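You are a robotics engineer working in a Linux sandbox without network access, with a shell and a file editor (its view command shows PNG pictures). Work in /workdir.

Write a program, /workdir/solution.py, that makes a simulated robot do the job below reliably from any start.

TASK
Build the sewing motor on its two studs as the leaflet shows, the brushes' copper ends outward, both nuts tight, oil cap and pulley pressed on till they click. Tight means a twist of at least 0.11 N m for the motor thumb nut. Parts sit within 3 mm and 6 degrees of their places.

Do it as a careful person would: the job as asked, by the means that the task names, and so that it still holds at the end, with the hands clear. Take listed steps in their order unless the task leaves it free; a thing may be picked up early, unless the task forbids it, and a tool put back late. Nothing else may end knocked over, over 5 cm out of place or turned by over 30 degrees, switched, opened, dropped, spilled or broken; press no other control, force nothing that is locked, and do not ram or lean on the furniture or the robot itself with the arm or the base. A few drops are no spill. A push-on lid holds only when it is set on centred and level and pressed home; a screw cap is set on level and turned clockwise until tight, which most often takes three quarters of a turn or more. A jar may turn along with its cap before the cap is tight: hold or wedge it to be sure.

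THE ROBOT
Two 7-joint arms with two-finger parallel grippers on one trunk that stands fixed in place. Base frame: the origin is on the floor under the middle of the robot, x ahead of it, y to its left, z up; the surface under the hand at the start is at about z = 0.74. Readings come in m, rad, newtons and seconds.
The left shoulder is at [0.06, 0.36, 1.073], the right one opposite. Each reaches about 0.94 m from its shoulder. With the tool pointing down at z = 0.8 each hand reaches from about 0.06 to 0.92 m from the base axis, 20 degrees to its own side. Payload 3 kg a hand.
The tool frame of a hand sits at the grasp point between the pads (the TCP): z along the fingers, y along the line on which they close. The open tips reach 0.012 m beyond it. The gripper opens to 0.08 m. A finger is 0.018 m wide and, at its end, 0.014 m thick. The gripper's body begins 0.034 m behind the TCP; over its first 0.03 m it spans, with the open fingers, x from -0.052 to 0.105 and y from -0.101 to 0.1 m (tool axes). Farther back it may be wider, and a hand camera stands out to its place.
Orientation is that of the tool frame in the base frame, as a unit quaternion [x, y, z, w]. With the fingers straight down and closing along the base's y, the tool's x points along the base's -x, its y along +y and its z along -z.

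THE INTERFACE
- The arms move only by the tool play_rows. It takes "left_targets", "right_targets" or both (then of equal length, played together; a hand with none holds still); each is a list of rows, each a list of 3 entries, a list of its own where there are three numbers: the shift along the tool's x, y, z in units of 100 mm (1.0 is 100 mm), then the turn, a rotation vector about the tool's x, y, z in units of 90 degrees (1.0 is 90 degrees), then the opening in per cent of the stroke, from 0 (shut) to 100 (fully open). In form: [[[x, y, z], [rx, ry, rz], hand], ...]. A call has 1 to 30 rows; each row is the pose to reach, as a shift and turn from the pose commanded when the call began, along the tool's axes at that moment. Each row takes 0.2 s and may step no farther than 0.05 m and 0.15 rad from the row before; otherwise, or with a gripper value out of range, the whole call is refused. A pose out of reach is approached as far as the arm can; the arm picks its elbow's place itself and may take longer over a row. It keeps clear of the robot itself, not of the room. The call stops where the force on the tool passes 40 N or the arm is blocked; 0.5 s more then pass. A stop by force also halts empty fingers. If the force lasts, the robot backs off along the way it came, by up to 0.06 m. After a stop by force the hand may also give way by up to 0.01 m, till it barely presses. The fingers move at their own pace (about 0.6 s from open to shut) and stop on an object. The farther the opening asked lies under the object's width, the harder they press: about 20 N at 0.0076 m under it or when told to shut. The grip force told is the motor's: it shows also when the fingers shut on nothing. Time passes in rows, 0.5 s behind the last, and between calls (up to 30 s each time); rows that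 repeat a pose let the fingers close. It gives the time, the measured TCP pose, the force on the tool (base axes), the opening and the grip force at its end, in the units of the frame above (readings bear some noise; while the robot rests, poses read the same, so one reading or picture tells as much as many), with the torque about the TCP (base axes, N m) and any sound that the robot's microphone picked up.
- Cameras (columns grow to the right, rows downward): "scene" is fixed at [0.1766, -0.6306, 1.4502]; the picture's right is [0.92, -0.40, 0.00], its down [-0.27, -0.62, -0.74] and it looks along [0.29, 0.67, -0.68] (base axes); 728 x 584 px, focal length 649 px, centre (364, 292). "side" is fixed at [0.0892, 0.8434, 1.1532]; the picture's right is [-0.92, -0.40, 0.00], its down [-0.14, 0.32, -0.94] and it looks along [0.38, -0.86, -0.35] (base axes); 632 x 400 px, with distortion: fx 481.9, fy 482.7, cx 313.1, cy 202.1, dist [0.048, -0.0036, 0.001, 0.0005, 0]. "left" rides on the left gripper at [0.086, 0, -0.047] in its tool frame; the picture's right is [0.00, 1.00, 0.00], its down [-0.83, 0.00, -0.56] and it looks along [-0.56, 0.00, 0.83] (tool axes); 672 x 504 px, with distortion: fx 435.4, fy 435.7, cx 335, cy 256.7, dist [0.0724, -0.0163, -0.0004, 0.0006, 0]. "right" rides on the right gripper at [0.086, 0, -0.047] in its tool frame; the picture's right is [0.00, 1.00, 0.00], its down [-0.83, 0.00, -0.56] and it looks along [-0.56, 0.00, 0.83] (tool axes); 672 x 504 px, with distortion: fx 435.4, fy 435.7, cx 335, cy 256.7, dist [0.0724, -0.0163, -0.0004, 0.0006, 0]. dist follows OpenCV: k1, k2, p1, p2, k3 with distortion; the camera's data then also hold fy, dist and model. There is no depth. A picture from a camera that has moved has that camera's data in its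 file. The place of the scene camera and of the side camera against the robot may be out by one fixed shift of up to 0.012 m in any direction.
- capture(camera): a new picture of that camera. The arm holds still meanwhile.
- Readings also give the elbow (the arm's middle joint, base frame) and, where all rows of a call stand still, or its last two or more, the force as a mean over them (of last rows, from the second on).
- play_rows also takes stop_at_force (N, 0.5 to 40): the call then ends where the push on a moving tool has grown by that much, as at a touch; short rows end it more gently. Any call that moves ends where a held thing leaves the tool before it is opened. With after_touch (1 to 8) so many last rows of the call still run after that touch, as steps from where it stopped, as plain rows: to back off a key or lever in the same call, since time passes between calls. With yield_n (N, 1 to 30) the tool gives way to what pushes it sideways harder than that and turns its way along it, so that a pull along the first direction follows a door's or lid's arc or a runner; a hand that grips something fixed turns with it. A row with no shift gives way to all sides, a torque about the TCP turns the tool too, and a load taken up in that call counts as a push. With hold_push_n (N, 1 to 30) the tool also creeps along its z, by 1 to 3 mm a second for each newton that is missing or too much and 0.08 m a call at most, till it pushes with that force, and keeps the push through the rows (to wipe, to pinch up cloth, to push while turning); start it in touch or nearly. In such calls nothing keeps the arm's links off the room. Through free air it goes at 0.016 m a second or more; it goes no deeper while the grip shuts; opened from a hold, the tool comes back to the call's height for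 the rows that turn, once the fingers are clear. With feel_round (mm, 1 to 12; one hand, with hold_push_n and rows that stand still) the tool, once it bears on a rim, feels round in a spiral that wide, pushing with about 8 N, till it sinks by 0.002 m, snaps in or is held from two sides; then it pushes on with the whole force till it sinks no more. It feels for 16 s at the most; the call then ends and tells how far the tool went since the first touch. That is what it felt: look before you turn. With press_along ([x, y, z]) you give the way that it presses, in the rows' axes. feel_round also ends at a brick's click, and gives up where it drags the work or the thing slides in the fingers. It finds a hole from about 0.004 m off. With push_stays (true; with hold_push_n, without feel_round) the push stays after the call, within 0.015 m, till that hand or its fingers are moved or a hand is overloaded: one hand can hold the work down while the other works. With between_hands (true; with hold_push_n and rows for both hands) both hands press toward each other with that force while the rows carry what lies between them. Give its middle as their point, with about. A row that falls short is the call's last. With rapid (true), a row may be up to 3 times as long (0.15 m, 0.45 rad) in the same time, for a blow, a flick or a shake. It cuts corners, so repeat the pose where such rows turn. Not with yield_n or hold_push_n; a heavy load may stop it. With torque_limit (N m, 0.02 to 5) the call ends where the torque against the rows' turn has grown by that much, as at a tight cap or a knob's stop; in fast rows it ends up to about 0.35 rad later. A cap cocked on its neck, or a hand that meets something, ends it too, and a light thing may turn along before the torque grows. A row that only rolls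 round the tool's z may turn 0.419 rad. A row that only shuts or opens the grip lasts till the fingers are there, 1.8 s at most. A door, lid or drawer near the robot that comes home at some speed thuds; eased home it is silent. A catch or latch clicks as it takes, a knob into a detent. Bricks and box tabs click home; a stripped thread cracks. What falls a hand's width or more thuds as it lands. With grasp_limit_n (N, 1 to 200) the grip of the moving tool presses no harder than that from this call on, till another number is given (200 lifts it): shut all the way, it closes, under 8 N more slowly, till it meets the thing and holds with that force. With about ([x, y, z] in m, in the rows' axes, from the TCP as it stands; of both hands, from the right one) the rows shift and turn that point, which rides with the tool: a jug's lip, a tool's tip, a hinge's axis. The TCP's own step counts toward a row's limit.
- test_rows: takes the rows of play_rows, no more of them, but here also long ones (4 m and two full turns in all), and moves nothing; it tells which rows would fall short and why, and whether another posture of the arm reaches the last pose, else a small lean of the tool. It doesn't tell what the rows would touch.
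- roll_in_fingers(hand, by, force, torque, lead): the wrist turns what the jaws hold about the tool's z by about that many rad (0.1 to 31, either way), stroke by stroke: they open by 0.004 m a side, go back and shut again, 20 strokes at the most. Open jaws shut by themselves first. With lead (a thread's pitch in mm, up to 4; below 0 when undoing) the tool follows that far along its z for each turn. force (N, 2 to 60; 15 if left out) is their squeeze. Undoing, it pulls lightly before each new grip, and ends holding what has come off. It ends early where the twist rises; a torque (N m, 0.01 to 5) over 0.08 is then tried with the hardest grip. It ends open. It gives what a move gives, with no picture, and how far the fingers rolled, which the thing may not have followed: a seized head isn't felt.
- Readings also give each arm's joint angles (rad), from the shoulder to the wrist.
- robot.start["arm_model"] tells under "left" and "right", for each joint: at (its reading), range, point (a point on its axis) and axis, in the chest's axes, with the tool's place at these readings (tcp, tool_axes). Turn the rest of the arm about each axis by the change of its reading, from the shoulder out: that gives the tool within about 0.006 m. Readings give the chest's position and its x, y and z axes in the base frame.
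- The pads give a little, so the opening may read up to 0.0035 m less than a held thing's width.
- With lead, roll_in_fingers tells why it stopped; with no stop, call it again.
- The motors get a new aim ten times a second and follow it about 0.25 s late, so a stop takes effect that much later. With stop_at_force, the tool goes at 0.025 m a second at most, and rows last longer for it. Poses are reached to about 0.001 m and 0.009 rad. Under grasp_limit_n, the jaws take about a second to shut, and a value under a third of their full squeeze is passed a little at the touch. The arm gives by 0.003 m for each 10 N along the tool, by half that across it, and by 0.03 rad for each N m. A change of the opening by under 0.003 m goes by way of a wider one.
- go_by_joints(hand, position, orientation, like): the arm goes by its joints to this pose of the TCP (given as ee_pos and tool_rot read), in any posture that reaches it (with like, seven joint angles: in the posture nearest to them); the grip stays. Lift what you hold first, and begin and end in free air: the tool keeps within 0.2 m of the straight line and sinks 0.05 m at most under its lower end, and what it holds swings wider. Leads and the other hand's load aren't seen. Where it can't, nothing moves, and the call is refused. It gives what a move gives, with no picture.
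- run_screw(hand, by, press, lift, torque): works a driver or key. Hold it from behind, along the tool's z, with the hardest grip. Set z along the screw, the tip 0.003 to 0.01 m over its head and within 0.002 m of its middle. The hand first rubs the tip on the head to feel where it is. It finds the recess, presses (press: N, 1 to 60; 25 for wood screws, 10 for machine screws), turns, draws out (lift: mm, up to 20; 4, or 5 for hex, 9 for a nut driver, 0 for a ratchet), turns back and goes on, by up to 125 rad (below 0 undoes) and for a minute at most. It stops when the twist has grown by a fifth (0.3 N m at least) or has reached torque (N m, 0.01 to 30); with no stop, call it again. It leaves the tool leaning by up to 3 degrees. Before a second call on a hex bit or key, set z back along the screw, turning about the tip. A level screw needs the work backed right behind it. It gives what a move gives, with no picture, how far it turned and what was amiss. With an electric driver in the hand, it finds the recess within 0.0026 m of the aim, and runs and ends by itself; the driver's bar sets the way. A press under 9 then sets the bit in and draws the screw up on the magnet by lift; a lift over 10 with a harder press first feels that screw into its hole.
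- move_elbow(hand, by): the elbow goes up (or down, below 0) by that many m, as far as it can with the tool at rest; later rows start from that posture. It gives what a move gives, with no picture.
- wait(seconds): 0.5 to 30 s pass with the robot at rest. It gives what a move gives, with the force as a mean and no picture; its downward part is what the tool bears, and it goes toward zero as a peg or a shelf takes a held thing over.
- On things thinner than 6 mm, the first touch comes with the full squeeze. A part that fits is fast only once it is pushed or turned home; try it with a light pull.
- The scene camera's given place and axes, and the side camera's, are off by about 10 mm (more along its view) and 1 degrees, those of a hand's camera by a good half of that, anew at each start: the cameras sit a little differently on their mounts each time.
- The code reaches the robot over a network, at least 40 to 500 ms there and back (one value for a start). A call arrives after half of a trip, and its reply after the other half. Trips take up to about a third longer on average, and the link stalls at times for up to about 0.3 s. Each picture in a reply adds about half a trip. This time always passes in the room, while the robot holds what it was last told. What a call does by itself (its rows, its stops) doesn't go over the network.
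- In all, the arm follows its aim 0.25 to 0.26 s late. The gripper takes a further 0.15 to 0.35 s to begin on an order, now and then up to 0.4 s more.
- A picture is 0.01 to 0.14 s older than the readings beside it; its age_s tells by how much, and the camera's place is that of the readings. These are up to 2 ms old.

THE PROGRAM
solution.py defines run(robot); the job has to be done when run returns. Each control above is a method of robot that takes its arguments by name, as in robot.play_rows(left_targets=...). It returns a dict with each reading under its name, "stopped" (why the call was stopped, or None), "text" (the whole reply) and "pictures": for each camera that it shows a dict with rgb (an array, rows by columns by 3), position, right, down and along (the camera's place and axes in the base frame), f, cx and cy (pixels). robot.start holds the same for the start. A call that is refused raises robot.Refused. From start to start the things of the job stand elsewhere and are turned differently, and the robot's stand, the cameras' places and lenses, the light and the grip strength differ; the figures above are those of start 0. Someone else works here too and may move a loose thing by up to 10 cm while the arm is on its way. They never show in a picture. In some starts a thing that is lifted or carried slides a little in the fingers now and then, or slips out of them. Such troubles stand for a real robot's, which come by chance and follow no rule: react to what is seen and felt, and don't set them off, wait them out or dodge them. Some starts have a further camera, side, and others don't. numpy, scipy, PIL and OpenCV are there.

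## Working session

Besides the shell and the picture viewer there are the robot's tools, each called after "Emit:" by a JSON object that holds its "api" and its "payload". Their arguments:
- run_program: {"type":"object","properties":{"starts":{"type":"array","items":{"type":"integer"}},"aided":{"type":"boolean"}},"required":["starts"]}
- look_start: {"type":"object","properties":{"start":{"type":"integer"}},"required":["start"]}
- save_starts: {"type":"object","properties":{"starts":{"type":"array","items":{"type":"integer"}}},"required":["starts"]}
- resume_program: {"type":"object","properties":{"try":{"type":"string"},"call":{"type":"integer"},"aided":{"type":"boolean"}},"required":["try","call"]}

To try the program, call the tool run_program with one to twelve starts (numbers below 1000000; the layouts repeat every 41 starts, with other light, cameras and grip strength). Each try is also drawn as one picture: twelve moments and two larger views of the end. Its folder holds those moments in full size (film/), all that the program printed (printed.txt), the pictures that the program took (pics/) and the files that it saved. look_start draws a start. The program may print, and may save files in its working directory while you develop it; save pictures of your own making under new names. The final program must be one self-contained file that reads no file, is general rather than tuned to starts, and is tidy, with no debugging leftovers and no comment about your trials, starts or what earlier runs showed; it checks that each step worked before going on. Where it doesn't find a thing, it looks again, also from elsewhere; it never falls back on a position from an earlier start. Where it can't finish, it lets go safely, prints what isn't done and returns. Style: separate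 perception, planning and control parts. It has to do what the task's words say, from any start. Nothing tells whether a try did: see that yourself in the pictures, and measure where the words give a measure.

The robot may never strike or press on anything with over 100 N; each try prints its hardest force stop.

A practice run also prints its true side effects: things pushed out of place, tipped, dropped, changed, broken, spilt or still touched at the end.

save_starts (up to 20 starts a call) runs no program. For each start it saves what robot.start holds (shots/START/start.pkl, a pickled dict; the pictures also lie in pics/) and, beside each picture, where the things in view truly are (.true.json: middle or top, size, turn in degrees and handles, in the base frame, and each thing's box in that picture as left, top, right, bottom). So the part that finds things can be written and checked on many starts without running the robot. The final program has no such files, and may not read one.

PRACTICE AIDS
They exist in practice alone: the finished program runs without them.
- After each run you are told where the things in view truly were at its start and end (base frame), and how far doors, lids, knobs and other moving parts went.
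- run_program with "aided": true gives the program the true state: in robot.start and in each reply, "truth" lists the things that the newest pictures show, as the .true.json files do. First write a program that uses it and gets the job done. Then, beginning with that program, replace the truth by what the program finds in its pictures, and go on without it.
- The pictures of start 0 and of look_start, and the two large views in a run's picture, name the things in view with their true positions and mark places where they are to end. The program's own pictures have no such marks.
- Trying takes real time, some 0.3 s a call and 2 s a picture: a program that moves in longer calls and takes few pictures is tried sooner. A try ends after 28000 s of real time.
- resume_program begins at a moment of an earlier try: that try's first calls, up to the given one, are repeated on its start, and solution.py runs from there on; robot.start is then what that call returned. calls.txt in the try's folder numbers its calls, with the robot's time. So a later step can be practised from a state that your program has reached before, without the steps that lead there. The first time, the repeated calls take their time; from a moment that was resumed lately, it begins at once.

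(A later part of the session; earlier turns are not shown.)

```bash
cd /workdir; cat src/a_head.py src/c_kit.py
```

```text
"""Builds the sewing motor on its two studs, in the order of the leaflet.

Sections: geometry (frames and part shapes), perception (pictures, finding and measuring parts),
planning (reach and clearance), control (arm moves) and the job itself.
Lengths are in metres; the part drawings are in millimetres.
"""
import copy
import functools
import heapq
import itertools

import cv2
import numpy as np
from scipy import ndimage, optimize
from scipy.spatial.transform import Rotation

MM = 0.001
DEG = np.pi / 180
TABLE_Z = 0.740
BOARD_Z = 0.752
X, Y, Z = np.eye(3)


class Trouble(Exception):
    """A step went wrong in a way that a new attempt may cure; round place, things may no longer lie as they did."""

    def __init__(self, text, place=None):
        super().__init__(text)
        self.place = place


class Slipped(Trouble):
    """A held part has left the fingers."""


def first(options):
    return next(filter(None, options), None)


# ======================================================================================
# The hand, the bench and the parts
# ======================================================================================

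FULL_OPENING, FINGER_TIP = 0.08, 0.012
BOARD_HALF = np.array([0.153, 0.399])
BOARD_GREEN = np.array([88, 120, 95])
LEAFLET_HALF, LEAFLET_LEAN, LEAFLET_TOP = 0.2125, 22 * DEG, 1.02
BIN_FRONT, BIN_SIDE, BIN_TOP = 0.075, 0.405, 0.8005
TABLE_FRONT, TABLE_HALF = -0.2, 0.8
SHOULDERS = np.array([[0.06, 0.36], [0.06, -0.36]])
STUD = 26.5
STUD_TOP = BOARD_Z + 0.146
LOWEST_BETWEEN_STUDS = BOARD_Z + 0.0585
STROKE = 100 * DEG
STAND_DEPTH = 12 * MM

# Each colour is a line between two tints (log red / green, log blue / green), from shade to shine.
PALETTE = {"board": [(-0.33, -0.24), (-0.26, -0.18)], "table": [(0.17, -0.25), (0.27, -0.36)],
           "dark": [(0.02, 0.02), (-0.12, -0.08)], "steel": [(0.02, 0.02), (-0.14, -0.1)],
           "cream": [(0, -0.03), (0.05, -0.16)], "brass": [(0.02, -0.3), (0.5, -1.15)],
           "resin": [(0.15, -0.03), (0.6, -0.28)], "copper": [(0.36, -0.36), (0.65, -0.85)],
           "red": [(0.55, -0.05), (1, -0.1)], "blue": [(-0.14, 0.22), (-0.35, 0.55)]}


def hand_boxes(opening, load=None):
    """The hand and its load (points) as boxes in the tool frame (n x 2 x 3); the first three are a finger, and y counts both ways."""
    if load is not None:
        return np.vstack([hand_boxes(opening), [[load.min(0) * [1, 0, 1], [load[:, 0].max(), np.abs(load[:, 1]).max(), load[:, 2].max()]]]])
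    h = opening / 2 / MM
    return MM * np.array([[(-9.5, h, -5), (9.5, h + 14.5, 12.2)],
                          [(-10.5, h, -14), (10.5, h + 20.5, -5)],
                          [(-12, h, -34), (12, h + 26, -14)],
                          [(-23, 0, -90), (23, 104, -32)],
                          [(-55, 0, -85), (-23, 19, -42)],
                          [(78, 0, -95), (108, 17, -50)],
                          [(60, 0, -95), (114, 17, -60)],
                          [(23, 0, -105), (60, 9, -74)],
                          [(-39, 0, -110), (39, 39, -86)],
                          [(-52, 0, -200), (52, 52, -104)]])


def box_corners(boxes):
    picks = np.array(list(itertools.product((0, 1), repeat=3)))
    corners = np.where(picks, boxes[:, None, 1], boxes[:, None, 0]).reshape(-1, 3)
    return np.vstack([corners, corners * [1, -1, 1]])


def housing(z, x=(-35, 35), bores=(), inset=0.0):
    """A slice of the motor's outline: a disc with two flats."""
    return Block(x, (inset - 26.9, 26.9 - inset), z, 33.9 - inset, bores)


def cheeks(z, gap, hole=None):
    return [housing(z, sorted((s * gap, s * 35)), [(s * STUD, 0, hole, z[1] - z[0])] if hole else []) for s in (1, -1)]


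def bores(middle, depth):
    return [(0, 0, middle, depth), (STUD, 0, 3.15, depth), (-STUD, 0, 3.15, depth)]


def tube(outer, inner, height):
    return Lathe([(inner, 0), (outer, 0), (outer, height), (inner, height)])


def brush_holder(s):
    return ([Block(sorted((t * 3.8, t * 5.8)), sorted((s * 9.8, s * 27)), (2.7, 6.7)) for t in (1, -1)]
            + [Block((-3.8, 3.8), sorted((s * 25.3, s * 27)), (2.7, 6.7)),
               Block((-3.8, 3.8), sorted((s * 9.8, s * 11.2)), (2.7, 5.2))])


def coil(s):
    return [Block(sorted((t * 8, t * 14)), sorted((s * 16, s * 22)), (41.5, 47.5), plain=True) for t in (1, -1)] + [
        Block((-8, 8), sorted((s * 19.5, s * 24.5)), (41.5, 47.5), plain=True)]


UP, DOWN = np.eye(3), turn(Y * np.pi)
ON_X, ON_X_TOO, ON_Y = turn(Y * np.pi / 2), turn(Y * -np.pi / 2), turn(X * -np.pi / 2)


class Kind:
    """A sort of part: its shape and colours, the ways it may lie, and the turn after which it looks the same."""

    def __init__(self, name, solids, colours, rests=(UP,), period=0.0):
        self.name, self.shape, self.colours, self.rests, self.period = name, Shape(*solids), colours, rests, period


BASE = Kind("motor base", [Block((-54.3, 54.3), (-44.3, 44.3), (0.3, 21.6)), housing((21.6, 31.6), bores=[(0, 0, 8.5, 6.1)]),
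                           *cheeks((31.6, 41.8), 19.2),
                           *[Lathe([(0, 41.8), (2.4, 41.8), (2.4, 144.8, 0), (1.6, 146), (0, 146)], (x, 0))
                             for x in (STUD, -STUD)]], ["dark", "steel"], period=np.pi)
BUSH = Kind("bearing bush", [Lathe([(3.9, 2.2), (4.85, 0), (7, 0), (7.95, 1.1), (7.95, 12.9), (7, 14), (4.85, 14), (3.9, 11.8)])],
            ["brass"], (UP, ON_X))
WICK = Kind("oil wick", [tube(14, 8.5, 6.8)], ["cream"])
PLATE = Kind("brush plate", [housing((0, 2.7), bores=[(0, 0, 9.4, 2.7)]), *cheeks((2.7, 15.9), 19.1, 3),
                             *brush_holder(1), *brush_holder(-1)], ["resin", "brass"], (UP, DOWN, ON_Y), np.pi)
BRUSH = Kind("carbon brush", [Block((-2.9, 2.9), (5.2, 7.9), (0, 11.8)),
                              Prism([(5.2, 0), (5.2, 11.8), (-7.8, 11.8), (-7.8, 3.3), (-5.3, 3.3), (-5.3, 0)], 2.9)],
             ["dark", "copper"], (UP, ON_X, ON_X_TOO, DOWN), 2 * np.pi)
COPPER_END = MM * np.array([(x, 6.55, z) for x in (-1.5, 0, 1.5) for z in (-0.1, 11.9)]
                           + [(x, 6.55, z) for x in (-3, 3) for z in (4, 6, 8, 10)])
FIELD = Kind("field stack", [housing((0, 41.5), bores=bores(18.3, 41.5)), *coil(1), *coil(-1)], ["dark", "copper"],
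             (UP, ON_Y), np.pi)
ARMATURE = Kind("armature", [Lathe([(0, 0), (1.9, 0), (3.1, 1.5, 0), (3.1, 12), (5.2, 12), (7.8, 18.9), (7.8, 30), (15.4, 34, 0),
                                    (16.9, 38), (16.9, 67), (13.3, 73.2, 0), (5.4, 75), (5.4, 78), (3.1, 78), (3.1, 120.5, 0),
                                    (1.9, 122), (0, 122)])], ["dark", "steel", "copper"], (ON_X,))
FAN = Kind("fan", [Lathe([(3.4, 0), (19.8, 0, 0), (19.8, 0.9), (6.45, 0.9, 0), (6.45, 8.5), (3.4, 8.5)])], ["cream"], (UP, DOWN))
WASHER = Kind("thrust washer", [tube(7.95, 3.4, 3.5)], ["red"])
SHIELD = Kind("upper shield", [housing((19.2, 24.6), bores=bores(8.7, 5.4), inset=0.3), *cheeks((0, 19.2), 20.8)], ["dark"],
              (UP, DOWN, ON_Y), np.pi)
CAP = Kind("oil cap", [Lathe([(15.4, 0), (16.9, 0), (16.9, 7.5), (16, 10), (4, 10), (4, 8.5), (15.4, 8.5)])], ["steel"],
           (UP, DOWN, ON_X))
SLEEVE = Kind("stud sleeve", [tube(5.85, 2.85, 9.9)], ["blue"], (UP, ON_X))
NUT = Kind("thumb nut", [Lathe([(2.75, 0), (5.35, 0), (5.35, 4.9), (8.9, 4.9), (8.9, 12.8), (7.9, 13.9), (2.75, 13.9)])],
           ["brass"], (UP, DOWN, ON_X))
PULLEY = Kind("pulley", [Lathe([(0, 11, 0), (3.2, 11, 0), (3.2, 1.2), (4.3, 0), (10.95, 0), (10.95, 2), (6.85, 5), (6.85, 7.1, 0),
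                                (10.95, 10), (10.95, 14.2), (9.5, 15.8), (0, 15.8)])], ["steel"], (UP, DOWN, ON_X))
STAND = Kind("armature stand", [Lathe([(3.8, 0), (20, 0), (20, 14), (3.8, 14)])], ["table"])
EMPTY_PEG = Kind("empty peg", [Lathe([(0, 0), (12, 0), (12, 9), (3, 9), (3, 20), (0, 20)])], ["table"])

# What sits on the board's own pegs: where, and how high its underside is (board frame, mm).
PEGS = [(FAN, (-15, -125, 6)), (WASHER, (-15, -195, 9)), (WICK, (-95, 186, 6)), (WICK, (-95, -186, 6)),
        (SLEEVE, (-95, -250, 4)), (SLEEVE, (-95, -310, 4)), (STAND, (40, 255, 0))]
LOOSE = [FIELD, PLATE, SHIELD, ARMATURE, CAP, PULLEY, NUT, NUT, BUSH, BUSH, BRUSH, BRUSH]


def look_alikes(kind):
    return next((group for group in ([BUSH, NUT], [CAP, PULLEY]) if kind in group), [kind])


class Part:
    """One thing of a kind, with its pose in the base frame."""

    def __init__(self, kind, pose, on_peg=False):
        self.kind, self.shape, self.pose, self.on_peg = kind, kind.shape, pose, on_peg
        self.merit = 0.0

    @property
    def middle(self):
        return apply(self.pose, self.shape.middle)

    @property
    def top(self):
        return apply(self.pose, self.shape.points)[:, 2].max()

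    @property
    def footprint(self):
        """How far it reaches from its middle, seen from above."""
        return np.linalg.norm((apply(self.pose, self.shape.points) - self.middle)[:, :2], axis=1).max()


def turned_like(part, pose):
    """A part's pose, turned about its own axis as near to the given one as its symmetry allows."""
    change, period = yaw_of(inverse(part.pose) @ pose), part.kind.period
    return part.pose @ upright((0, 0, 0), np.round(change / period) * period if period else change)


class Step:
    """One part of the leaflet, with heights in millimetres over the board.

    seat is where its underside belongs, and entry how high that is when it begins to slip over or into something.
    The fingertips hold it tips over its underside, and lead ahead of the tool's middle, which keeps the hand off the studs.
    They press on its top with an opening of straddle, and it has to be lined up within play.
    """

    def __init__(self, name, kind, seat, entry, tips, straddle, yaw=0, lead=0, width=0, play=0.6):
        self.name, self.kind, self.seat, self.entry = name, kind, upright(np.array(seat) * MM, yaw * DEG), BOARD_Z + entry * MM
        self.tips, self.straddle, self.lead, self.width, self.play = np.array([tips, straddle, lead, width, play]) * MM
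        self.over_shaft = entry > 148


STEPS = [Step("lower bush", BUSH, (0, 0, 25), 31.6, 9.5, 0, lead=1, play=0.2),
         Step("lower wick", WICK, (0, 0, 31.6), 39, 2.3, 18, lead=1),
         Step("brush plate", PLATE, (0, 0, 42), 146, 1.2, 20, lead=1),
         Step("first brush", BRUSH, (0, 17, 44.8), 48.7, 5.5, 0, lead=1, play=0.3),
         Step("second brush", BRUSH, (0, -17, 44.8), 48.7, 5.5, 0, yaw=180, lead=1, play=0.3),
         Step("field stack", FIELD, (0, 0, 58), 146, 22, 38, lead=1),
         Step("armature", ARMATURE, (0, 0, 27), 100, 99, 0, width=6.2),
         Step("fan", FAN, (0, 0, 104.8), 149, 0.5, 9),
         Step("thrust washer", WASHER, (0, 0, 113.6), 149, 0.3, 9),
         Step("upper shield", SHIELD, (0, 0, 100), 146, 13, 20),
         Step("upper bush", BUSH, (0, 0, 118.5), 149, 8, 9),
         Step("upper wick", WICK, (0, 0, 125), 132.5, 1.2, 18),
         Step("oil cap", CAP, (0, 0, 125), 149, 2.5, 12),
         Step("first sleeve", SLEEVE, (STUD, 0, 125), 146, 3, 7.5),
         Step("second sleeve", SLEEVE, (-STUD, 0, 125), 146, 3, 7.5),
         Step("first nut", NUT, (STUD, 0, 135), 146, 5, 7.5),
         Step("second nut", NUT, (-STUD, 0, 135), 146, 5, 7.5),
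         Step("pulley", PULLEY, (0, 0, 137), 149, 6, 0)]


class Motor:
    """The base and what has been fitted on it."""

    def __init__(self, base):
        self.base, self.parts = base, [base]

    def last(self, kind):
        return [part for part in self.parts if part.kind is kind][-1]

    def seat(self, step):
        return self.base.pose @ step.seat

    def way_in(self, step):
        """The seat, moved to where the part stands that guides this one in."""
        seat = self.seat(step)
        if step.kind is BRUSH:
            return self.last(PLATE).pose @ frame(Z * (BOARD_Z - self.last(PLATE).pose[2, 3])) @ step.seat
        if step.kind is WICK:
            seat[:2, 3] = self.last(BUSH).middle[:2]
        if step.over_shaft:
            seat[:2, 3] = apply(self.last(ARMATURE).pose, Z * ARMATURE.shape.high[2])[:2]
        return seat

    def is_home(self, part, step):
        return part.pose[2, 3] - self.seat(step)[2, 3] < 2.5 * MM and tilt_of(part.pose) < 8 * DEG

    def move_to(self, pose):
        change = pose @ inverse(self.base.pose)
        for part in self.parts[1:]:
            part.pose = change @ part.pose
        self.base.pose = pose
```

```bash
cd /workdir; cat src/e2_find.py src/e3_track.py
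```

```text
# ======================================================================================
# Perception: finding and measuring parts
# ======================================================================================

SMALL = 0.025
LIKELY, SURE, RARELY = 0.22, 0.45, 0.94
FLAT_SPREAD = np.array([6 * MM, 6 * MM, 0.03 * MM, 0.01 * DEG, 0.01 * DEG, 15 * DEG])
TIPPED_SPREAD = np.array([6 * MM, 6 * MM, 0.3 * MM, 4 * DEG, 4 * DEG, 15 * DEG])


def fit(views, shape, pose, spread, axes=np.eye(3), screens=(), reaches=(4, 3, 2, 2)):
    """The pose near the given one that suits the views best; spread is how far it may be off along and about axes."""
    outlines = [o for o in (Outline.of(view, shape, pose, screens, 300) for view in views) if len(o.points) > 8]
    offset = np.zeros(6)
    for reach in reaches if outlines else ():
        middle, rows = apply(pose, shape.middle), []
        for outline in outlines:
            normals, misses, weights = outline.match(pose, reach)
            rows.append((misses, weights, leverage(*outline.pulls(pose, normals), middle, axes)))
        step = robust_step(*map(np.concatenate, zip(*rows)), max(1.0, reach / 2), spread, offset)
        offset += step
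        pose = nudged(frame(middle), np.r_[axes @ step[:3], axes @ step[3:]]) @ shifted(pose, -middle)
    return pose


def seen_in(views, point, margin=0.0):
    """The views that show point, and margin round it."""
    ring = point + margin * np.array([[0, 0, 0], X, -X, Y, -Y])
    return [view for view in views if view.shows(view.project(ring)).all() and (point - view.eye) @ view.pose[:3, 2] > 0.03]


class Sighting(Part):
    """A part as some views suggest it: lying in one of its ways (rest) on a level, flat or tipped off the board's edge."""

    def __init__(self, room, kind, rest, yaw, xy, level, tip):
        R = turn(room.edge_hinge(xy) * tip) @ turn(Z * yaw) @ rest
        super().__init__(kind, room.rest_pose(kind.shape, R, xy, level))
        self.room, self.rest, self.yaw, self.level, self.tip = room, rest, yaw, level, tip

    def can_rest(self):
        """Whether it neither floats beside the board nor sinks into it."""
        if self.level == BOARD_Z:
            return self.room.board_gap(self.middle) < 0.005
        points = apply(self.pose, self.shape.skin)
        return np.minimum(-self.room.board_gap(points), BOARD_Z - points[:, 2]).max() < 0.0025

    def resembles(self, other):
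        period = self.kind.period if abs(self.rest[2, 2]) > 0.5 else 2 * np.pi
        turned = abs(wrap(self.yaw - other.yaw, period)) if period else 0
        return np.linalg.norm(self.middle - other.middle) + (turned + abs(self.tip - other.tip) / 3) * self.shape.radius < 0.003

    def refine(self, views, screens=()):
        for reaches in ((5, 3), (3, 2), (2, 2))[:3 if self.tip else 2]:
            self.pose = fit(views, self.shape, self.pose, TIPPED_SPREAD if self.tip else FLAT_SPREAD, screens=screens, reaches=reaches)
            self.pose = self.room.rest_pose(self.shape, self.pose[:3, :3], self.middle, self.level)
        usual = self.rest is self.kind.rests[0] and not self.tip
        self.merit = merit_of(views, self, screens) * (1 if usual else RARELY) * (1 if self.can_rest() else 0.6)
        return self

    def again(self, view, screens=()):
        """The same sighting, measured anew in another view."""
        found = copy.copy(self)
        found.pose = shifted(self.pose, slid(view, self.shape, self.pose, 0.004)[1] - self.middle)
        return found.refine([view], screens)


def copper_lead(views, pose):
    """How much warmer a brush looks where its copper end should be than at its other end."""
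    def warmth(view, points):
        points = points[~BRUSH.shape.hides(points, apply(inverse(pose), view.eye))]
        pixels = view.project(apply(pose, points))
        tints = view.tints(pixels[view.shows(pixels)])
        return np.mean(tints @ [1, -0.5, 0.3]) if len(tints) else np.nan

    leads = [warmth(view, COPPER_END) - warmth(view, COPPER_END * [1, -0.6, 1]) for view in views]
    return np.mean([lead for lead in leads if np.isfinite(lead)] or [0])


def colour_merit(views, part):
    core = apply(part.pose, part.shape.core)
    merit = min(1.0, 0.25 + 1.25 * np.mean([view.colour_share(core, part.kind.colours) for view in views]))
    return merit * np.interp(copper_lead(views, part.pose), (0, 0.35), (0.5, 1)) if part.kind is BRUSH else merit


def edge_merit(views, part, screens=()):
    support = np.concatenate([Outline.of(view, part.shape, part.pose, screens, 300).support(part.pose) for view in views])
    return support.sum() / (len(support) + 10)


def merit_of(views, part, screens=()):
    """How well the views bear out a part's edges and colours (0 to 1)."""
    return edge_merit(views, part, screens) * colour_merit(views, part)


def slid(view, shape, pose, reach):
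    """Where, within reach, the view bears out a shape best: the merit, and the place of the shape's middle."""
    middle = apply(pose, shape.middle)
    shift, merit = Outline(view, shape.sketch(apply(inverse(pose), view.eye))).slide(pose, int(reach * view.scale_at(middle)) + 1)
    return merit, view.on_plane(view.project(middle) + shift, middle[2])[0]


def levels_at(room, shape, rest, point):
    """The levels on which a shape near point may rest, each with an angle by which it is tipped off the board's edge."""
    half, step = np.ptp(shape.points @ rest[:2].T, axis=0).max() / 2, BOARD_Z - TABLE_Z
    gap = room.board_gap(point)
    levels = [(BOARD_Z, 0)] * bool(gap < 0.014) + [(TABLE_Z, 0)] * bool(gap > -0.008)
    if half > 0.01 and -0.008 < gap < half + 0.008:
        levels += [(TABLE_Z, tip) for tip in np.linspace(np.arcsin(step / (2 * half)), np.arcsin(min(step / half, 0.72)), 3)]
    return levels


def guesses(room, view, kind, spot, reach):
    """For each way that a kind may lie, the best guesses within reach of spot, where the colours suit it too."""
    shape, scale, found = kind.shape, view.scale_at(spot), []
    for rest in kind.rests:
        period = kind.period if abs(rest[2, 2]) > 0.5 else 2 * np.pi
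        yaws = np.linspace(0, period, int(np.clip(period * shape.radius * scale / 8, 10 * period / np.pi, 72)) or 1, endpoint=False)
        height = room.floor(spot) - ((shape.points - shape.middle) @ rest[2]).min()
        middle = view.on_plane(view.project(spot), height)[0]
        tries = [(*slid(view, shape, upright(middle, yaw) @ frame(-rest @ shape.middle, rest), reach), yaw) for yaw in yaws]
        for _, xy, yaw in sorted(tries, key=lambda t: -t[0])[:3]:
            for level, tip in levels_at(room, shape, rest, xy):
                guess = Sighting(room, kind, rest, yaw, xy, level, tip)
                guess.pose = shifted(guess.pose, view.on_plane(view.project(xy), guess.middle[2])[0] - guess.middle)
                merit, middle = slid(view, shape, guess.pose, 0.006)
                guess = Sighting(room, kind, rest, yaw, middle, level, tip)
                guess.merit = merit * colour_merit([view], guess)
                found.append(guess)
    return sorted(found, key=lambda guess: -guess.merit)


def silhouette(view, part, grow=0):
    """The pixels that a part covers."""
    mask = np.zeros(view.usable.shape, np.uint8)
    pixels = view.project(apply(part.pose, part.shape.skin))
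    width = int(np.ceil(0.0022 * view.scale_at(part.middle)))
    for u, v in np.unique(np.round(pixels / 2).astype(int) * 2, axis=0):
        cv2.circle(mask, (int(u), int(v)), width + grow, 1, -1)
    return mask > 0


def busy_spots(room, views, known):
    """Places on and round the board where a view has edges of more than one direction that no known part accounts for."""
    spots = []
    for view in views:
        free = view.usable > 0
        for part in known:
            if np.abs(view.project(part.middle) - view.centre).max() < 450:
                free &= ~silhouette(view, part, 3)
        size = int(0.02 * view.scale_at(view.on_plane(view.centre, BOARD_Z)[0])) | 1
        maps = view.edge_maps[:, View.RIM:-View.RIM, View.RIM:-View.RIM]
        density = np.array([cv2.blur(edges * free.astype(np.float32), (size, size)) for edges in maps]) / 255
        busy = cv2.GaussianBlur(np.minimum(density, np.roll(density, len(density) // 2, axis=0)).max(0), (0, 0), size / 5)
        rows, columns = np.nonzero((busy == cv2.dilate(busy, np.ones((size, size)))) & (busy > 0.055) & free)
        for pixel, strength in zip(np.c_[columns, rows], busy[rows, columns]):
            spot = view.on_plane(pixel, BOARD_Z + 0.005)[0]
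            sight = np.linspace(view.on_plane(pixel, TABLE_Z)[0], view.eye, 16)
            if room.may_hold(spot) and room.headroom(spot) > -0.006 and room.leaflet_gap(sight).min() > 0.001:
                spots.append((strength, spot, view))
    return spots


def overlap(a, b):
    """Whether two parts would take up the same room."""
    if np.linalg.norm(a.middle - b.middle) > a.shape.radius + b.shape.radius:
        return False
    small, large = sorted((a, b), key=lambda part: part.shape.radius)
    points = apply(inverse(large.pose) @ small.pose, small.shape.core)
    return bool(np.mean(large.shape.inside(points)) > 0.1 or np.linalg.norm((a.middle - b.middle)[:2]) < 0.8 * np.sort(large.shape.high - large.shape.low)[1] / 2)


def best_at(room, views, kind, spot, view, known, reach=None):
    """The best sighting of one kind near a spot that view shows; None if there is no likely one."""
    rough = [guess for guess in guesses(room, view, kind, spot, reach or 0.7 * kind.shape.radius + 0.003)
             if not any(overlap(guess, part) for part in known)]
    started, found = [], []
    for guess in rough:
        alike = [other for other in started if other.rest is guess.rest and (other.level, bool(other.tip)) == (guess.level, bool(guess.tip))]
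        if guess.merit > max(0.1, 0.7 * rough[0].merit) and len(alike) < 2 and not any(map(guess.resembles, alike)):
            started.append(guess)
            near = sorted(seen_in(views, guess.middle), key=lambda view: -view.scale_at(guess.middle))[:3] or [view]
            found.append(guess.refine(near, [p for p in known if np.linalg.norm(p.middle - guess.middle) < 0.13]))
    return max(found, key=lambda sighting: sighting.merit, default=None)


def likely_spots(kind, spots):
    """The spots that have a kind's colours round them, the best first, and no more than two at one place."""
    radius = min(kind.shape.radius, 0.035)
    disc = np.array([[r * np.cos(a), r * np.sin(a), 0] for r in (0.15, 0.4, 0.65) for a in np.arange(0, 6.2, 0.4)]) * radius
    rated = [(strength * share, spot, view) for strength, spot, view in spots
             if (share := view.colour_share(spot + disc, kind.colours)) > 0.06]
    chosen = []
    for _, spot, view in sorted(rated, key=lambda rating: -rating[0]):
        if sum(np.linalg.norm(spot - other) < 0.6 * radius + 0.004 for other, _ in chosen) < 2:
            chosen.append((spot, view))
    return chosen


def find_parts(room, views, wanted, known):
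    """Sightings of the wanted kinds among the things that aren't known; those that it doesn't find are left out."""
    spots, found, small = busy_spots(room, views, known), [], []
    for kind in sorted(set(wanted), key=lambda kind: -kind.shape.volume):
        rivals = [other for other in wanted if other in look_alikes(kind)]
        taken = [s for s in small if s.merit > SURE + 0.1 and s.kind not in rivals]
        sightings, sure = [], []
        for spot, view in likely_spots(kind, spots)[:36]:
            if len(sure) < len(rivals) and not any(covers(s, view, spot) for s in sure + taken):
                sighting = best_at(room, views, kind, spot, view, known + found)
                if sighting and sighting.merit > LIKELY:
                    sightings.append(sighting)
                    sure += [sighting] * bool(sighting.merit > SURE and not any(overlap(sighting, s) for s in sure))
        if kind.shape.radius < SMALL:
            small += sightings
        elif sightings:
            found.append(max(sightings, key=lambda sighting: sighting.merit))
            spots = [(strength, spot, view) for strength, spot, view in spots if not covers(found[-1], view, spot)]
    return found + share_out(small, [kind for kind in wanted if kind.shape.radius < SMALL])


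def covers(part, view, spot):
    """Whether, in a view, a part accounts for what is seen at spot."""
    gaps = np.linalg.norm(view.project(apply(part.pose, part.shape.skin)) - view.project(spot), axis=1)
    return gaps.min() < 0.003 * view.scale_at(spot)


def share_out(sightings, wanted):
    """Picks sightings at different places for the wanted kinds, so that their merits add up to the most."""
    places = []
    for sighting in sorted(sightings, key=lambda sighting: -sighting.merit):
        place = next((place for place in places if overlap(place[0], sighting)), None)
        if place is None:
            places.append([sighting])
        else:
            place.append(sighting)
    best = [[next((s for s in place if s.kind is kind and s.merit > LIKELY), None) for kind in wanted] for place in places]
    merits = np.array([[s.merit if s else 0 for s in row] for row in best]).reshape(len(places), len(wanted))
    return [best[k][n] for k, n in zip(*optimize.linear_sum_assignment(-merits)) if best[k][n]]


# ======================================================================================
# Perception: keeping track of what is known
# ======================================================================================

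GRIPPED_SPREAD = np.array([0.02 * MM, 0.2 * MM, 1 * MM, 0.05 * DEG, 0.05 * DEG, 0.1 * DEG])
SEATED_SPREAD = np.array([0.3 * MM, 0.3 * MM, 3 * MM, 2 * DEG, 2 * DEG, 2 * DEG])
SLID_SPREAD = np.array([5 * MM, 0.2 * MM, 3 * MM, 0.2 * DEG, 8 * DEG, 0.3 * DEG])
LEANING_SPREAD = np.array([4 * MM, 4 * MM, 0.1 * MM, 4 * DEG, 4 * DEG, 0.1 * DEG])
SHAFT_END = Kind("shaft end", [Lathe([(0, 108, 0), (3.1, 108, 0), (3.1, 120.6), (1.9, 122), (0, 122)])], ["steel"])


def screens_for(room, part):
    """The parts that may hide some of this one."""
    return [other for other in room.parts if other is not part and other.kind is not EMPTY_PEG
            and np.linalg.norm(other.middle - part.middle) < other.shape.radius + part.shape.radius + 0.03]


def refit(views, part, reach, screens=(), spread=FLAT_SPREAD):
    """The part, at its own height, where the views show it within reach of its known place; with the merit of that."""
    near = sorted(seen_in(views, part.middle), key=lambda view: -view.scale_at(part.middle))[:3] or views[:1]
    pose = shifted(part.pose, slid(near[0], part.shape, part.pose, reach)[1] - part.middle) if reach else part.pose
    found = Part(part.kind, fit(near, part.shape, pose, spread, screens=screens))
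    found.merit, found.on_peg = merit_of(near, found, screens), part.on_peg
    return found


def find_base(room, views, known=()):
    """The motor's base, from single views whose cameras need not be calibrated."""
    found = []
    for spot, view in likely_spots(BASE, busy_spots(room, views, known))[:10]:
        found += filter(None, [best_at(room, [view], BASE, spot, view, [])])
        if any(sighting.merit > SURE for sighting in found):
            break
    return max((sighting for sighting in found if sighting.merit > LIKELY), key=lambda sighting: sighting.merit, default=None)


def find_pegged(room, views):
    """The parts on the board's own pegs; the board's pose is made to suit them."""
    places = np.array([place for _, place in PEGS]) * MM
    parts = [refit(views, Part(kind, room.board @ frame(place), on_peg=True), 0.006) for (kind, _), place in zip(PEGS, places)]
    seen = apply(inverse(room.board), [part.pose[:3, 3] for part in parts])
    good = np.array([part.merit > 0.35 for part in parts]) & (np.linalg.norm(seen - places, axis=1) < 0.008)
    if good.sum() >= 3:
        a, b = places[good] - places[good].mean(0), seen[good] - seen[good].mean(0)
        change = upright((0, 0, 0), np.arctan2(np.cross(a, b)[:, 2].sum(), np.sum(a[:, :2] * b[:, :2])))
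        room.board = room.board @ shifted(change, (seen[good].mean(0) - apply(change, places[good].mean(0))) * [1, 1, 0])
    return [part if ok else Part(part.kind, room.board @ frame(place), on_peg=True) for part, place, ok in zip(parts, places, good)]


def resight(room, view, part):
    """A part as a close view shows it. It may turn out to be a look-alike, or to lie another way; None if it isn't there."""
    screens = screens_for(room, part)
    if part.kind is ARMATURE and part.on_peg:
        pivot = room.berths[0].pose[:3, 3] + Z * STAND_DEPTH
        leans = [0 * X] + [turn(Z * bearing) @ X * lean for lean in np.array([3, 6, 9, 12]) * DEG
                           for bearing in np.arange(0, 6.2, min(0.8, 3 * DEG / lean))]
        poses = [frame(pivot, turn(lean)) @ frame(Z * -STAND_DEPTH) for lean in leans]
        poses.sort(key=lambda pose: -Outline(view, part.shape.sketch(apply(inverse(pose), view.eye))).slide(pose, 2)[1])
        found = [refit([view], Part(ARMATURE, pose, on_peg=True), 0, spread=LEANING_SPREAD) for pose in poses[:4]]
    elif part.on_peg:
        found = [refit([view], part, 0.005, screens)]
    else:
        found = [part.again(view, screens)] if isinstance(part, Sighting) else []
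        if part.shape.radius < SMALL or not found or found[0].merit < SURE:
            found += [best_at(room, [view], kind, part.middle, view, screens, 0.014) for kind in look_alikes(part.kind)]
    return max((sighting for sighting in found if sighting and sighting.merit > 0.3), key=lambda sighting: sighting.merit, default=None)


def slide_between(shape, A, B):
    """How far a shape's middle shifts and its axis turns from one pose to another."""
    return np.linalg.norm(apply(A, shape.middle) - apply(B, shape.middle)), np.arccos(np.clip(A[:3, 2] @ B[:3, 2], -1, 1))


def risen(view, kind, in_hand, screens=()):
    """A held part's pose in the tool frame, moved up or down to where the view shows it."""
    across = unit(view.tool[:3, 1] * [1, 1, 0])
    axes = np.c_[np.cross(across, Z), across, Z]
    starts = [shifted(view.tool @ in_hand, Z * rise * MM) for rise in (0.3, 1.5, -0.9)]
    found = [Part(kind, fit([view], kind.shape, start, GRIPPED_SPREAD, axes, screens)) for start in starts]
    return inverse(view.tool) @ max(found, key=lambda part: edge_merit([view], part, screens)).pose


def measure_gripped(view, part, askew):
    """How a part that has just been gripped, and still lies on the ground, sits in the tool frame."""
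    in_hand = inverse(view.tool) @ part.pose
    if askew:
        return in_hand
    across = inverse(in_hand)[:3, 1]
    if part.kind.period:
        across = across * [1, 1, 0] if abs(across[2]) < 0.5 else across
        square = np.eye(3)[np.abs(across).argmax()] * np.sign(across[np.abs(across).argmax()])
        across = square if across @ square > np.cos(8 * DEG) else across
    else:
        across = across * [1, 1, 0]
    middle = apply(in_hand, part.shape.middle)
    R = swing(in_hand[:3, :3] @ across, Y) @ in_hand[:3, :3]
    return risen(view, part.kind, frame(middle * [1, 0, 1] - R @ part.shape.middle, R))


def measure_load(view, load, screens=()):
    """How a held part sits in the tool frame: as before, unless the view shows that it has slid."""
    def rated(in_hand):
        return edge_merit([view], Part(load.kind, view.tool @ in_hand), screens), in_hand

    def fitted(start):
        pose = fit([view], load.shape, view.tool @ start, SLID_SPREAD, view.tool[:3, :3], screens, (6, 4, 3, 2))
        return rated(inverse(view.tool) @ pose)

    kept = rated(load.in_hand)
    if kept[0] > 0.55:
        return load.in_hand
    starts = [frame([x, 0, z], turn(Y * pitch * DEG)) @ load.in_hand
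              for x in np.arange(-6, 6.1, 2) * MM for z in np.arange(-2, 10.1, 2) * MM for pitch in (-16, -8, 0, 8, 16)]
    edges = Outline.of(view, load.shape, view.tool @ load.in_hand, screens, 120)
    starts.sort(key=lambda start: -edges.slide(view.tool @ start, 2)[1])
    merit, in_hand = max(map(fitted, [load.in_hand] + starts[:5]), key=lambda result: result[0])
    moved = np.linalg.norm(edges.placed(view.tool @ in_hand)[0] - edges.placed(view.tool @ load.in_hand)[0], axis=1)
    if merit < max(kept[0] + 0.12, 0.3) or moved.mean() < 1.5:
        return load.in_hand
    sunk = rated(risen(view, load.kind, load.in_hand, screens))
    return sunk[1] if moved.mean() < 4 and sunk[0] > merit - 0.06 else in_hand


def held_part(view, load):
    return [Part(load.kind, view.tool @ load.in_hand)] if load else []


def measure_motor(view, motor, load=None):
    """Sets the motor to where a view shows its base; False if the view doesn't show it near its known place."""
    screens = [part for part in motor.parts[1:] if part.shape.radius > 0.016] + held_part(view, load)
    found = [refit([view], motor.base, reach, screens) for reach in (0, 0.012)]
    merit, _, base = max((edge_merit([view], base, screens), -k, base) for k, base in enumerate(found))
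    if merit > 0.3:
        motor.move_to(frame([*base.pose[:2, 3], BOARD_Z], turn(Z * yaw_of(base.pose))))
    return merit > 0.3


def measure_plate(view, motor, load):
    """Sets the brush plate, which has play on the studs, to where a view shows it."""
    plate = motor.last(PLATE)
    found = refit([view], plate, 0, [motor.base] + held_part(view, load))
    if found.merit > 0.3 and gap_between(found.pose, plate.pose)[0] < 0.002:
        plate.pose = found.pose


def measure_shaft(view, motor, load=None):
    """Sets the armature's lean to where a view shows the end of its shaft."""
    armature = motor.last(ARMATURE)
    foot = motor.base.pose @ frame(Z * 27 * MM)
    end = refit([view], Part(SHAFT_END, foot), 0.0025, held_part(view, load))
    if end.merit > 0.3 and gap_between(end.pose, foot)[0] < 0.0035:
        armature.pose = frame(foot[:3, 3], swing(Z, end.middle - foot[:3, 3]) @ foot[:3, :3])


def measure_seated(view, motor, step):
    """The part of a step, as a view shows it at or over its seat."""
    seat = motor.way_in(step)
    rises = [0, *np.arange(2 * MM, min(step.entry - seat[2, 3], 0.04) + 2 * MM, 2.5 * MM)]
    found = [Part(step.kind, shifted(seat, Z * rise)) for rise in rises]
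    found[1:] = sorted(found[1:], key=lambda part: -Outline.of(view, part.shape, part.pose, most=120).slide(part.pose, 3)[1])[:3]
    found = [refit([view], part, 0, motor.parts, SEATED_SPREAD) for part in found]
    return max(found, key=lambda part: part.merit + 0.04 * (part is found[0]))
```

```bash
cd /workdir; cat src/m_bench.py; sed -n 1,140p src/n_job.py
```

```text
# ======================================================================================
# The job: looking round
# ======================================================================================

SWEEP = [(-0.09, 0.33), (0.1, 0.33), (0.1, 0.11), (-0.09, 0.11)]


class Bench:
    """The two arms and what is known of the room; it takes the looks that keep this true."""

    def __init__(self, robot):
        self.arms = [Arm(robot, side) for side in ("left", "right")]
        self.room = Room()
        self.motor = None
        self.refuted = []

    def make_way_for(self, arm):
        for other in self.arms:
            if other is not arm and self.room.board is not None:
                other.park(self.room)

    def see(self, point, distance, headings=ANY_HEADING, slant=0.0, arm=None):
        """Views of point: one, by the given arm or the one that is placed best, or none if no arm gets there."""
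        for _ in range(3):
            looks = [(look[0] + 1.5 * looker.parked, looker, look[1:]) for looker in ([arm] if arm else self.arms)
                     if (look := plan_look(self.room, looker, point, distance, headings, slant))]
            if not looks:
                break
            _, looker, goal = min(looks, key=lambda look: look[0])
            try:
                self.make_way_for(looker)
                looker.travel(self.room, *goal, None if looker.load else FULL_OPENING)
                return [looker.look()]
            except Slipped:
                raise
            except Trouble as trouble:
                print(trouble)
        return []

    def sweep(self, arm, heading=0.0, slant=0.0):
        """Views that cover the arm's half of the board and the table round it."""
        return [view for x, y in SWEEP for view in
                self.see(apply(self.room.board, [x, y * arm.chain.side, 0]), 0.33, [heading, heading + np.pi], slant, arm)]

    def circle(self, base, arm):
        """Close views of the base from four sides."""
        return [view for k in range(4) for view in
                self.see(base.middle, 0.21, [yaw_of(base.pose) + (25 + 90 * k) * DEG], CAMERA_PITCH, arm)]

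    def survey(self, heading=0.0):
        """Finds the board, the base and the parts, and how the hand cameras sit."""
        room = self.room = Room()
        for arm in self.arms:
            arm.camera = Camera(arm.side)
            arm.move(shifted(arm.aim, Z * (1.14 - arm.aim[2, 3])))
        high = [view for arm in self.arms for view in
                self.see(np.array([0.52, 0.2 * arm.chain.side, BOARD_Z]), 0.54, [np.pi + heading], 8 * DEG, arm)]
        room.board = find_board(high)
        balance_colours(high)
        base = find_base(room, high) or find_base(room, [view for arm in self.arms for view in self.sweep(arm, heading + np.pi / 2)])
        if base is None:
            raise Trouble("the motor's base isn't in sight")
        base = Part(BASE, upright([*base.pose[:2, 3], BOARD_Z], yaw_of(base.pose)))
        room.parts, wide, close = [base], [], []
        for arm in self.arms:
            wide += self.sweep(arm, heading)
            close += self.circle(base, arm)
        calibrate(high + wide + close, [base])
        if any(sum(edge_merit([view], base) > 0.3 for view in close if view.camera is arm.camera) < 2 for arm in self.arms):
            raise Trouble("the views of the base don't agree")
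        del close
        room.board = find_board(wide)
        balance_colours(wide)
        room.parts += find_pegged(room, wide)
        room.set_stand(room.parts[-1])
        room.leaflet = find_leaflet(high + wide, room.board)
        self.motor = Motor(base)
        room.parts += find_parts(room, wide, LOOSE, room.parts)

    def loose(self, kind=None):
        """The known parts that still have to be fitted."""
        return [part for part in self.room.parts if part.kind in PINCHES and part not in self.motor.parts and kind in (None, part.kind)]

    def missing(self):
        """The kinds that still have to be fitted, and of which no loose part is known."""
        wanted = [step.kind for step in STEPS[len(self.motor.parts) - 1:]]
        for part in self.loose():
            if part.kind in wanted:
                wanted.remove(part.kind)
        return wanted

    def refresh(self, views):
        """Forgets the loose parts that the views don't bear out, and finds those that are missing or have moved into sight."""
        room, unseen = self.room, []
        for part in (part for part in self.loose() if not part.on_peg):
            near = seen_in(views, part.middle, part.shape.radius)
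            if not near:
                unseen.append(part)
            elif refit(near, part, 0.003, screens_for(room, part)).merit < LIKELY:
                room.parts.remove(part)
        for berth in room.berths:
            found = berth.kind in self.missing() and first(resight(room, view, berth) for view in seen_in(views, berth.middle))
            if found and found.merit > SURE and not any(overlap(found, part) for part in self.loose()):
                room.put_back(found)
        phantoms = [part for part in self.refuted if sum(overlap(part, other) for other in self.refuted) > 1]
        for found in find_parts(room, views, self.missing() + [part.kind for part in unseen], room.parts + phantoms):
            if found.kind not in self.missing() and found.merit > SURE:
                room.parts.remove(min((part for part in unseen if part.kind is found.kind and part in room.parts),
                                      key=lambda part: np.linalg.norm(part.middle - found.middle)))
            if found.kind in self.missing():
                room.parts.append(found)

    def refute(self, part):
        """Forgets a part that a close look didn't bear out (on a peg: three such looks), and looks round its place."""
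        self.refuted.append(part)
        if not part.on_peg or self.refuted.count(part) > 2:
            self.room.parts.remove(part)
            self.look_near(part.middle)

    def look_near(self, place):
        """Looks over the ground round a place where a part was last: from above, and while something is missing, from two sides."""
        point, views = np.array([*place[:2], BOARD_Z]), []
        away = np.arctan2(*(point - self.motor.base.middle)[1::-1])
        for headings, slant in ((ANY_HEADING, 0), ([away + 60 * DEG], 26), ([away - 60 * DEG], 26)):
            if not views or self.missing():
                views += self.see(point, 0.32, headings, slant * DEG)
                self.refresh(views)

    def look_everywhere(self, turn_number):
        """Looks over the whole bench, from other sides each time."""
        heading, slant = [(90, 0), (45, 22), (135, 22), (0, 0)][turn_number % 4]
        self.refresh([view for arm in sorted(self.arms, key=lambda arm: arm.parked) for view in self.sweep(arm, heading * DEG, slant * DEG)])

    def find_motor(self, arm):
        """Makes sure where the motor stands, looking from farther off."""
        motor = self.motor
        for distance, bearing in ((0.26, 60), (0.36, 150), (0.36, 100)):
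            headings = yaw_of(motor.base.pose) + np.array([bearing, bearing + 180]) * DEG
            for view in self.see(motor.base.middle, distance, headings, 25 * DEG, arm):
                if measure_motor(view, motor, arm.load):
                    return
                known, base = motor.base.pose, find_base(self.room, [view], self.loose() + held_part(view, arm.load))
                if base:
                    motor.move_to(upright([*base.pose[:2, 3], BOARD_Z], yaw_of(turned_like(base, known))))
                    if measure_motor(view, motor, arm.load):
                        return
                    motor.move_to(known)
        raise Trouble("the motor isn't in sight")

    def inspect(self, arm, step, view=None):
        """A step's part as it sits on the motor: as the given view shows it, or from the sides if that leaves a doubt."""
        seat, found = self.motor.seat(step), []
        sides = (side for bearing in (90, -90) for side in
                 self.see(apply(seat, step.kind.shape.middle), 0.17, [yaw_of(seat) + bearing * DEG], 35 * DEG, arm))
        for view in itertools.chain(filter(None, [view]), sides):
            measure_motor(view, self.motor)
            found.append(measure_seated(view, self.motor, step))
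            if found[-1].merit > 0.3 and self.motor.is_home(found[-1], step):
                return found[-1]
        return max(found, key=lambda part: part.merit, default=Part(step.kind, seat))


# ======================================================================================
# The job: taking, setting down and fitting parts
# ======================================================================================

GENTLY, FIRMLY, SNAPPING = 7, 11, 26
SEATED, TIGHT, TIGHTER = 0.08, 0.115, 0.14
NUT_OPENING = 0.024
SNAP_ON = (CAP, PULLEY)
GIVE = 0.15 * MM
PECKS = [radius * MM * turn(Z * (radius + 2 * np.pi * (k * stride % count) / count))[:2, 0]
         for radius, count, stride in ((0.7, 5, 2), (1.3, 8, 3), (2.1, 11, 4)) for k in range(count)]


class Builder:
    """Works through the leaflet; faults lists what it couldn't make sure of."""

    def __init__(self, bench):
        self.bench, self.room, self.motor = bench, bench.room, bench.motor
        self.faults = []

    def take(self, plan):
        """Picks a part up; False if a close look shows that it doesn't lie as was planned for."""
        arm, part, room = plan.arm, plan.part, self.room
        self.bench.make_way_for(arm)
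        arm.travel(room, plan.pick.hover, plan.pick.posture, plan.pick.opening)
        found = resight(room, arm.look(), part)
        if found is None:
            arm.missed.append(plan.pick.hover)
            self.bench.refute(part)
            return False
        found.pose = turned_like(found, part.pose)
        room.parts[room.parts.index(part)] = found
        distance, angle = gap_between(squared(found) @ plan.hold.tool, plan.pick.pose)
        pick = found.kind is part.kind and distance < 0.005 and angle < 7 * DEG and next(picks(room, arm, found, [plan.hold]), None)
        if not pick:
            return False
        self.close_on(arm, found, pick, plan.hold)
        return True

    def close_on(self, arm, part, pick, hold):
        """Comes down round a part, grips it and lifts it."""
        arm.move(pick.hover @ frame(Z * 0.01), opening=pick.opening)
        arm.way_out = pick.opening, pick.hover
        arm.move(pick.pose, pace=0.01, stop_at_force=GENTLY)
        arm.wait()
        if gap_between(pick.pose, arm.pose)[0] > 0.0028:
            arm.missed.append(pick.hover)
            raise Trouble("the fingers didn't get round the %s" % part.kind.name, part.middle)
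        for _ in range(4):
            miss = (pick.pose - arm.pose)[:3, 3]
            if np.linalg.norm(miss[:2]) < 0.7 * MM:
                break
            arm.shift(miss, pick.pose[2, 3])
        arm.grip(0)
        if not (0.003 if hold.askew else hold.width - 0.0035) < arm.width < hold.width + 0.0025:
            arm.missed.append(pick.hover)
            raise Trouble("the grip on the %s is %.1f mm wide" % (part.kind.name, arm.width / MM), part.middle)
        self.room.lift(part)
        arm.load = Load(part.kind, inverse(arm.pose) @ part.pose, arm.width)
        arm.load.in_hand = measure_gripped(arm.look(), part, hold.askew)
        arm.way_out = pick.opening, pick.hover if part.on_peg else shifted(arm.aim, Z * 0.04)
        arm.withdraw()

    def check_hold(self, arm, view, most):
        """Measures the load anew; False if it has slid in the fingers by more than most, or turned."""
        load = arm.load
        before, load.in_hand = load.in_hand, measure_load(view, load, self.motor.parts)
        distance, angle = slide_between(load.shape, before, load.in_hand)
        return distance < most and angle < 3 * DEG and abs(arm.width - load.width) < 0.0025

    def set_down(self, arm, hold=None, put=None, down=None):
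        """Sets the load down as planned; without a plan, on a free spot and much as it hangs."""
        for _ in range(3):
            put, down = (put, down) if put else plan_unloading(self.room, arm, self.motor, hold)
            arm.travel(self.room, put.hover, put.posture)
            opening, arm.load.width = put.opening, arm.width
            if self.check_hold(arm, arm.look(), 0.002):
                break
            put = None
        self.let_go(arm, down, opening)

    def let_go(self, arm, down, opening):
        """Lowers the load to about the pose down, and opens."""
        load = arm.load
        in_stand = load.kind is ARMATURE and tilt_of(down) < 50 * DEG
        mark = np.zeros(3) if in_stand else load.shape.middle
        goal = shifted(arm.aim, apply(down, mark) - apply(arm.pose @ load.in_hand, mark))
        arm.way_out = opening, shifted(goal, Z * 0.04)
        arm.go(shifted(goal, Z * 0.02))
        if not in_stand:
            arm.move(shifted(goal, Z * -0.0015), pace=0.003, stop_at_force=3)
        elif not self.push_home(arm, goal[2, 3], GENTLY, near=0.004):
            raise Trouble("the armature didn't go into its stand")
        arm.grip(opening)
        self.room.parts.append(Part(load.kind, settled(self.room, load.shape, down), on_peg=in_stand))
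        arm.withdraw()

    def free_hand(self, arm):
        """Takes a hand clear and sets down what it holds: straight below, if it gets to no better place."""
        arm.withdraw()
        try:
            if arm.load:
                self.set_down(arm)
        except Trouble:
            down = arm.load and plan_lowering(self.room, arm)
            if down is None:
                raise
            self.let_go(arm, down, min(arm.width + 0.006, FULL_OPENING))

    @staticmethod
    def push_home(arm, height, force, deeper=0.0015, near=0.002):
        """Lowers the load till the tool is near height; True if it gets there. Where it is blocked, it pecks round about."""
        centre, least, pecks = arm.aim[:2, 3], np.inf, iter(PECKS)
        for _ in range(len(PECKS) + 12):
            arm.move(shifted(arm.aim, Z * (height - deeper - arm.aim[2, 3])), pace=0.005, stop_at_force=force)
            short = arm.pose[2, 3] - height
            if short < near:
                return True
            if short < least - 0.001:
                centre, least, pecks = arm.aim[:2, 3] + GIVE * arm.force[:2], short, iter(PECKS)
            offset = next(pecks, None)
            if offset is None:
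                break
            above = shifted(arm.aim, Z * (arm.pose[2, 3] + 0.002 - arm.aim[2, 3]))
            arm.play([(above, arm.opening), (frame([*(centre + offset), above[2, 3]], above[:3, :3]), arm.opening)])
        return False

    def sight_motor(self, arm, step):
        """Looks at the load and the motor together: the shift that brings the load over its way in, and whether the base was clear to see."""
        view = arm.look()
        if not self.check_hold(arm, view, 3.5 * step.play):
            raise Trouble("the %s has slid in the fingers" % step.name)
        seen = measure_motor(view, self.motor, arm.load)
        if step.kind is BRUSH:
            measure_plate(view, self.motor, arm.load)
        if step.over_shaft and (view.tool @ arm.load.in_hand)[2, 3] > step.entry + 0.015:
            measure_shaft(view, self.motor, arm.load)
        return (self.motor.way_in(step)[:3, 3] - (view.tool @ arm.load.in_hand)[:3, 3]) * [1, 1, 0], seen
```

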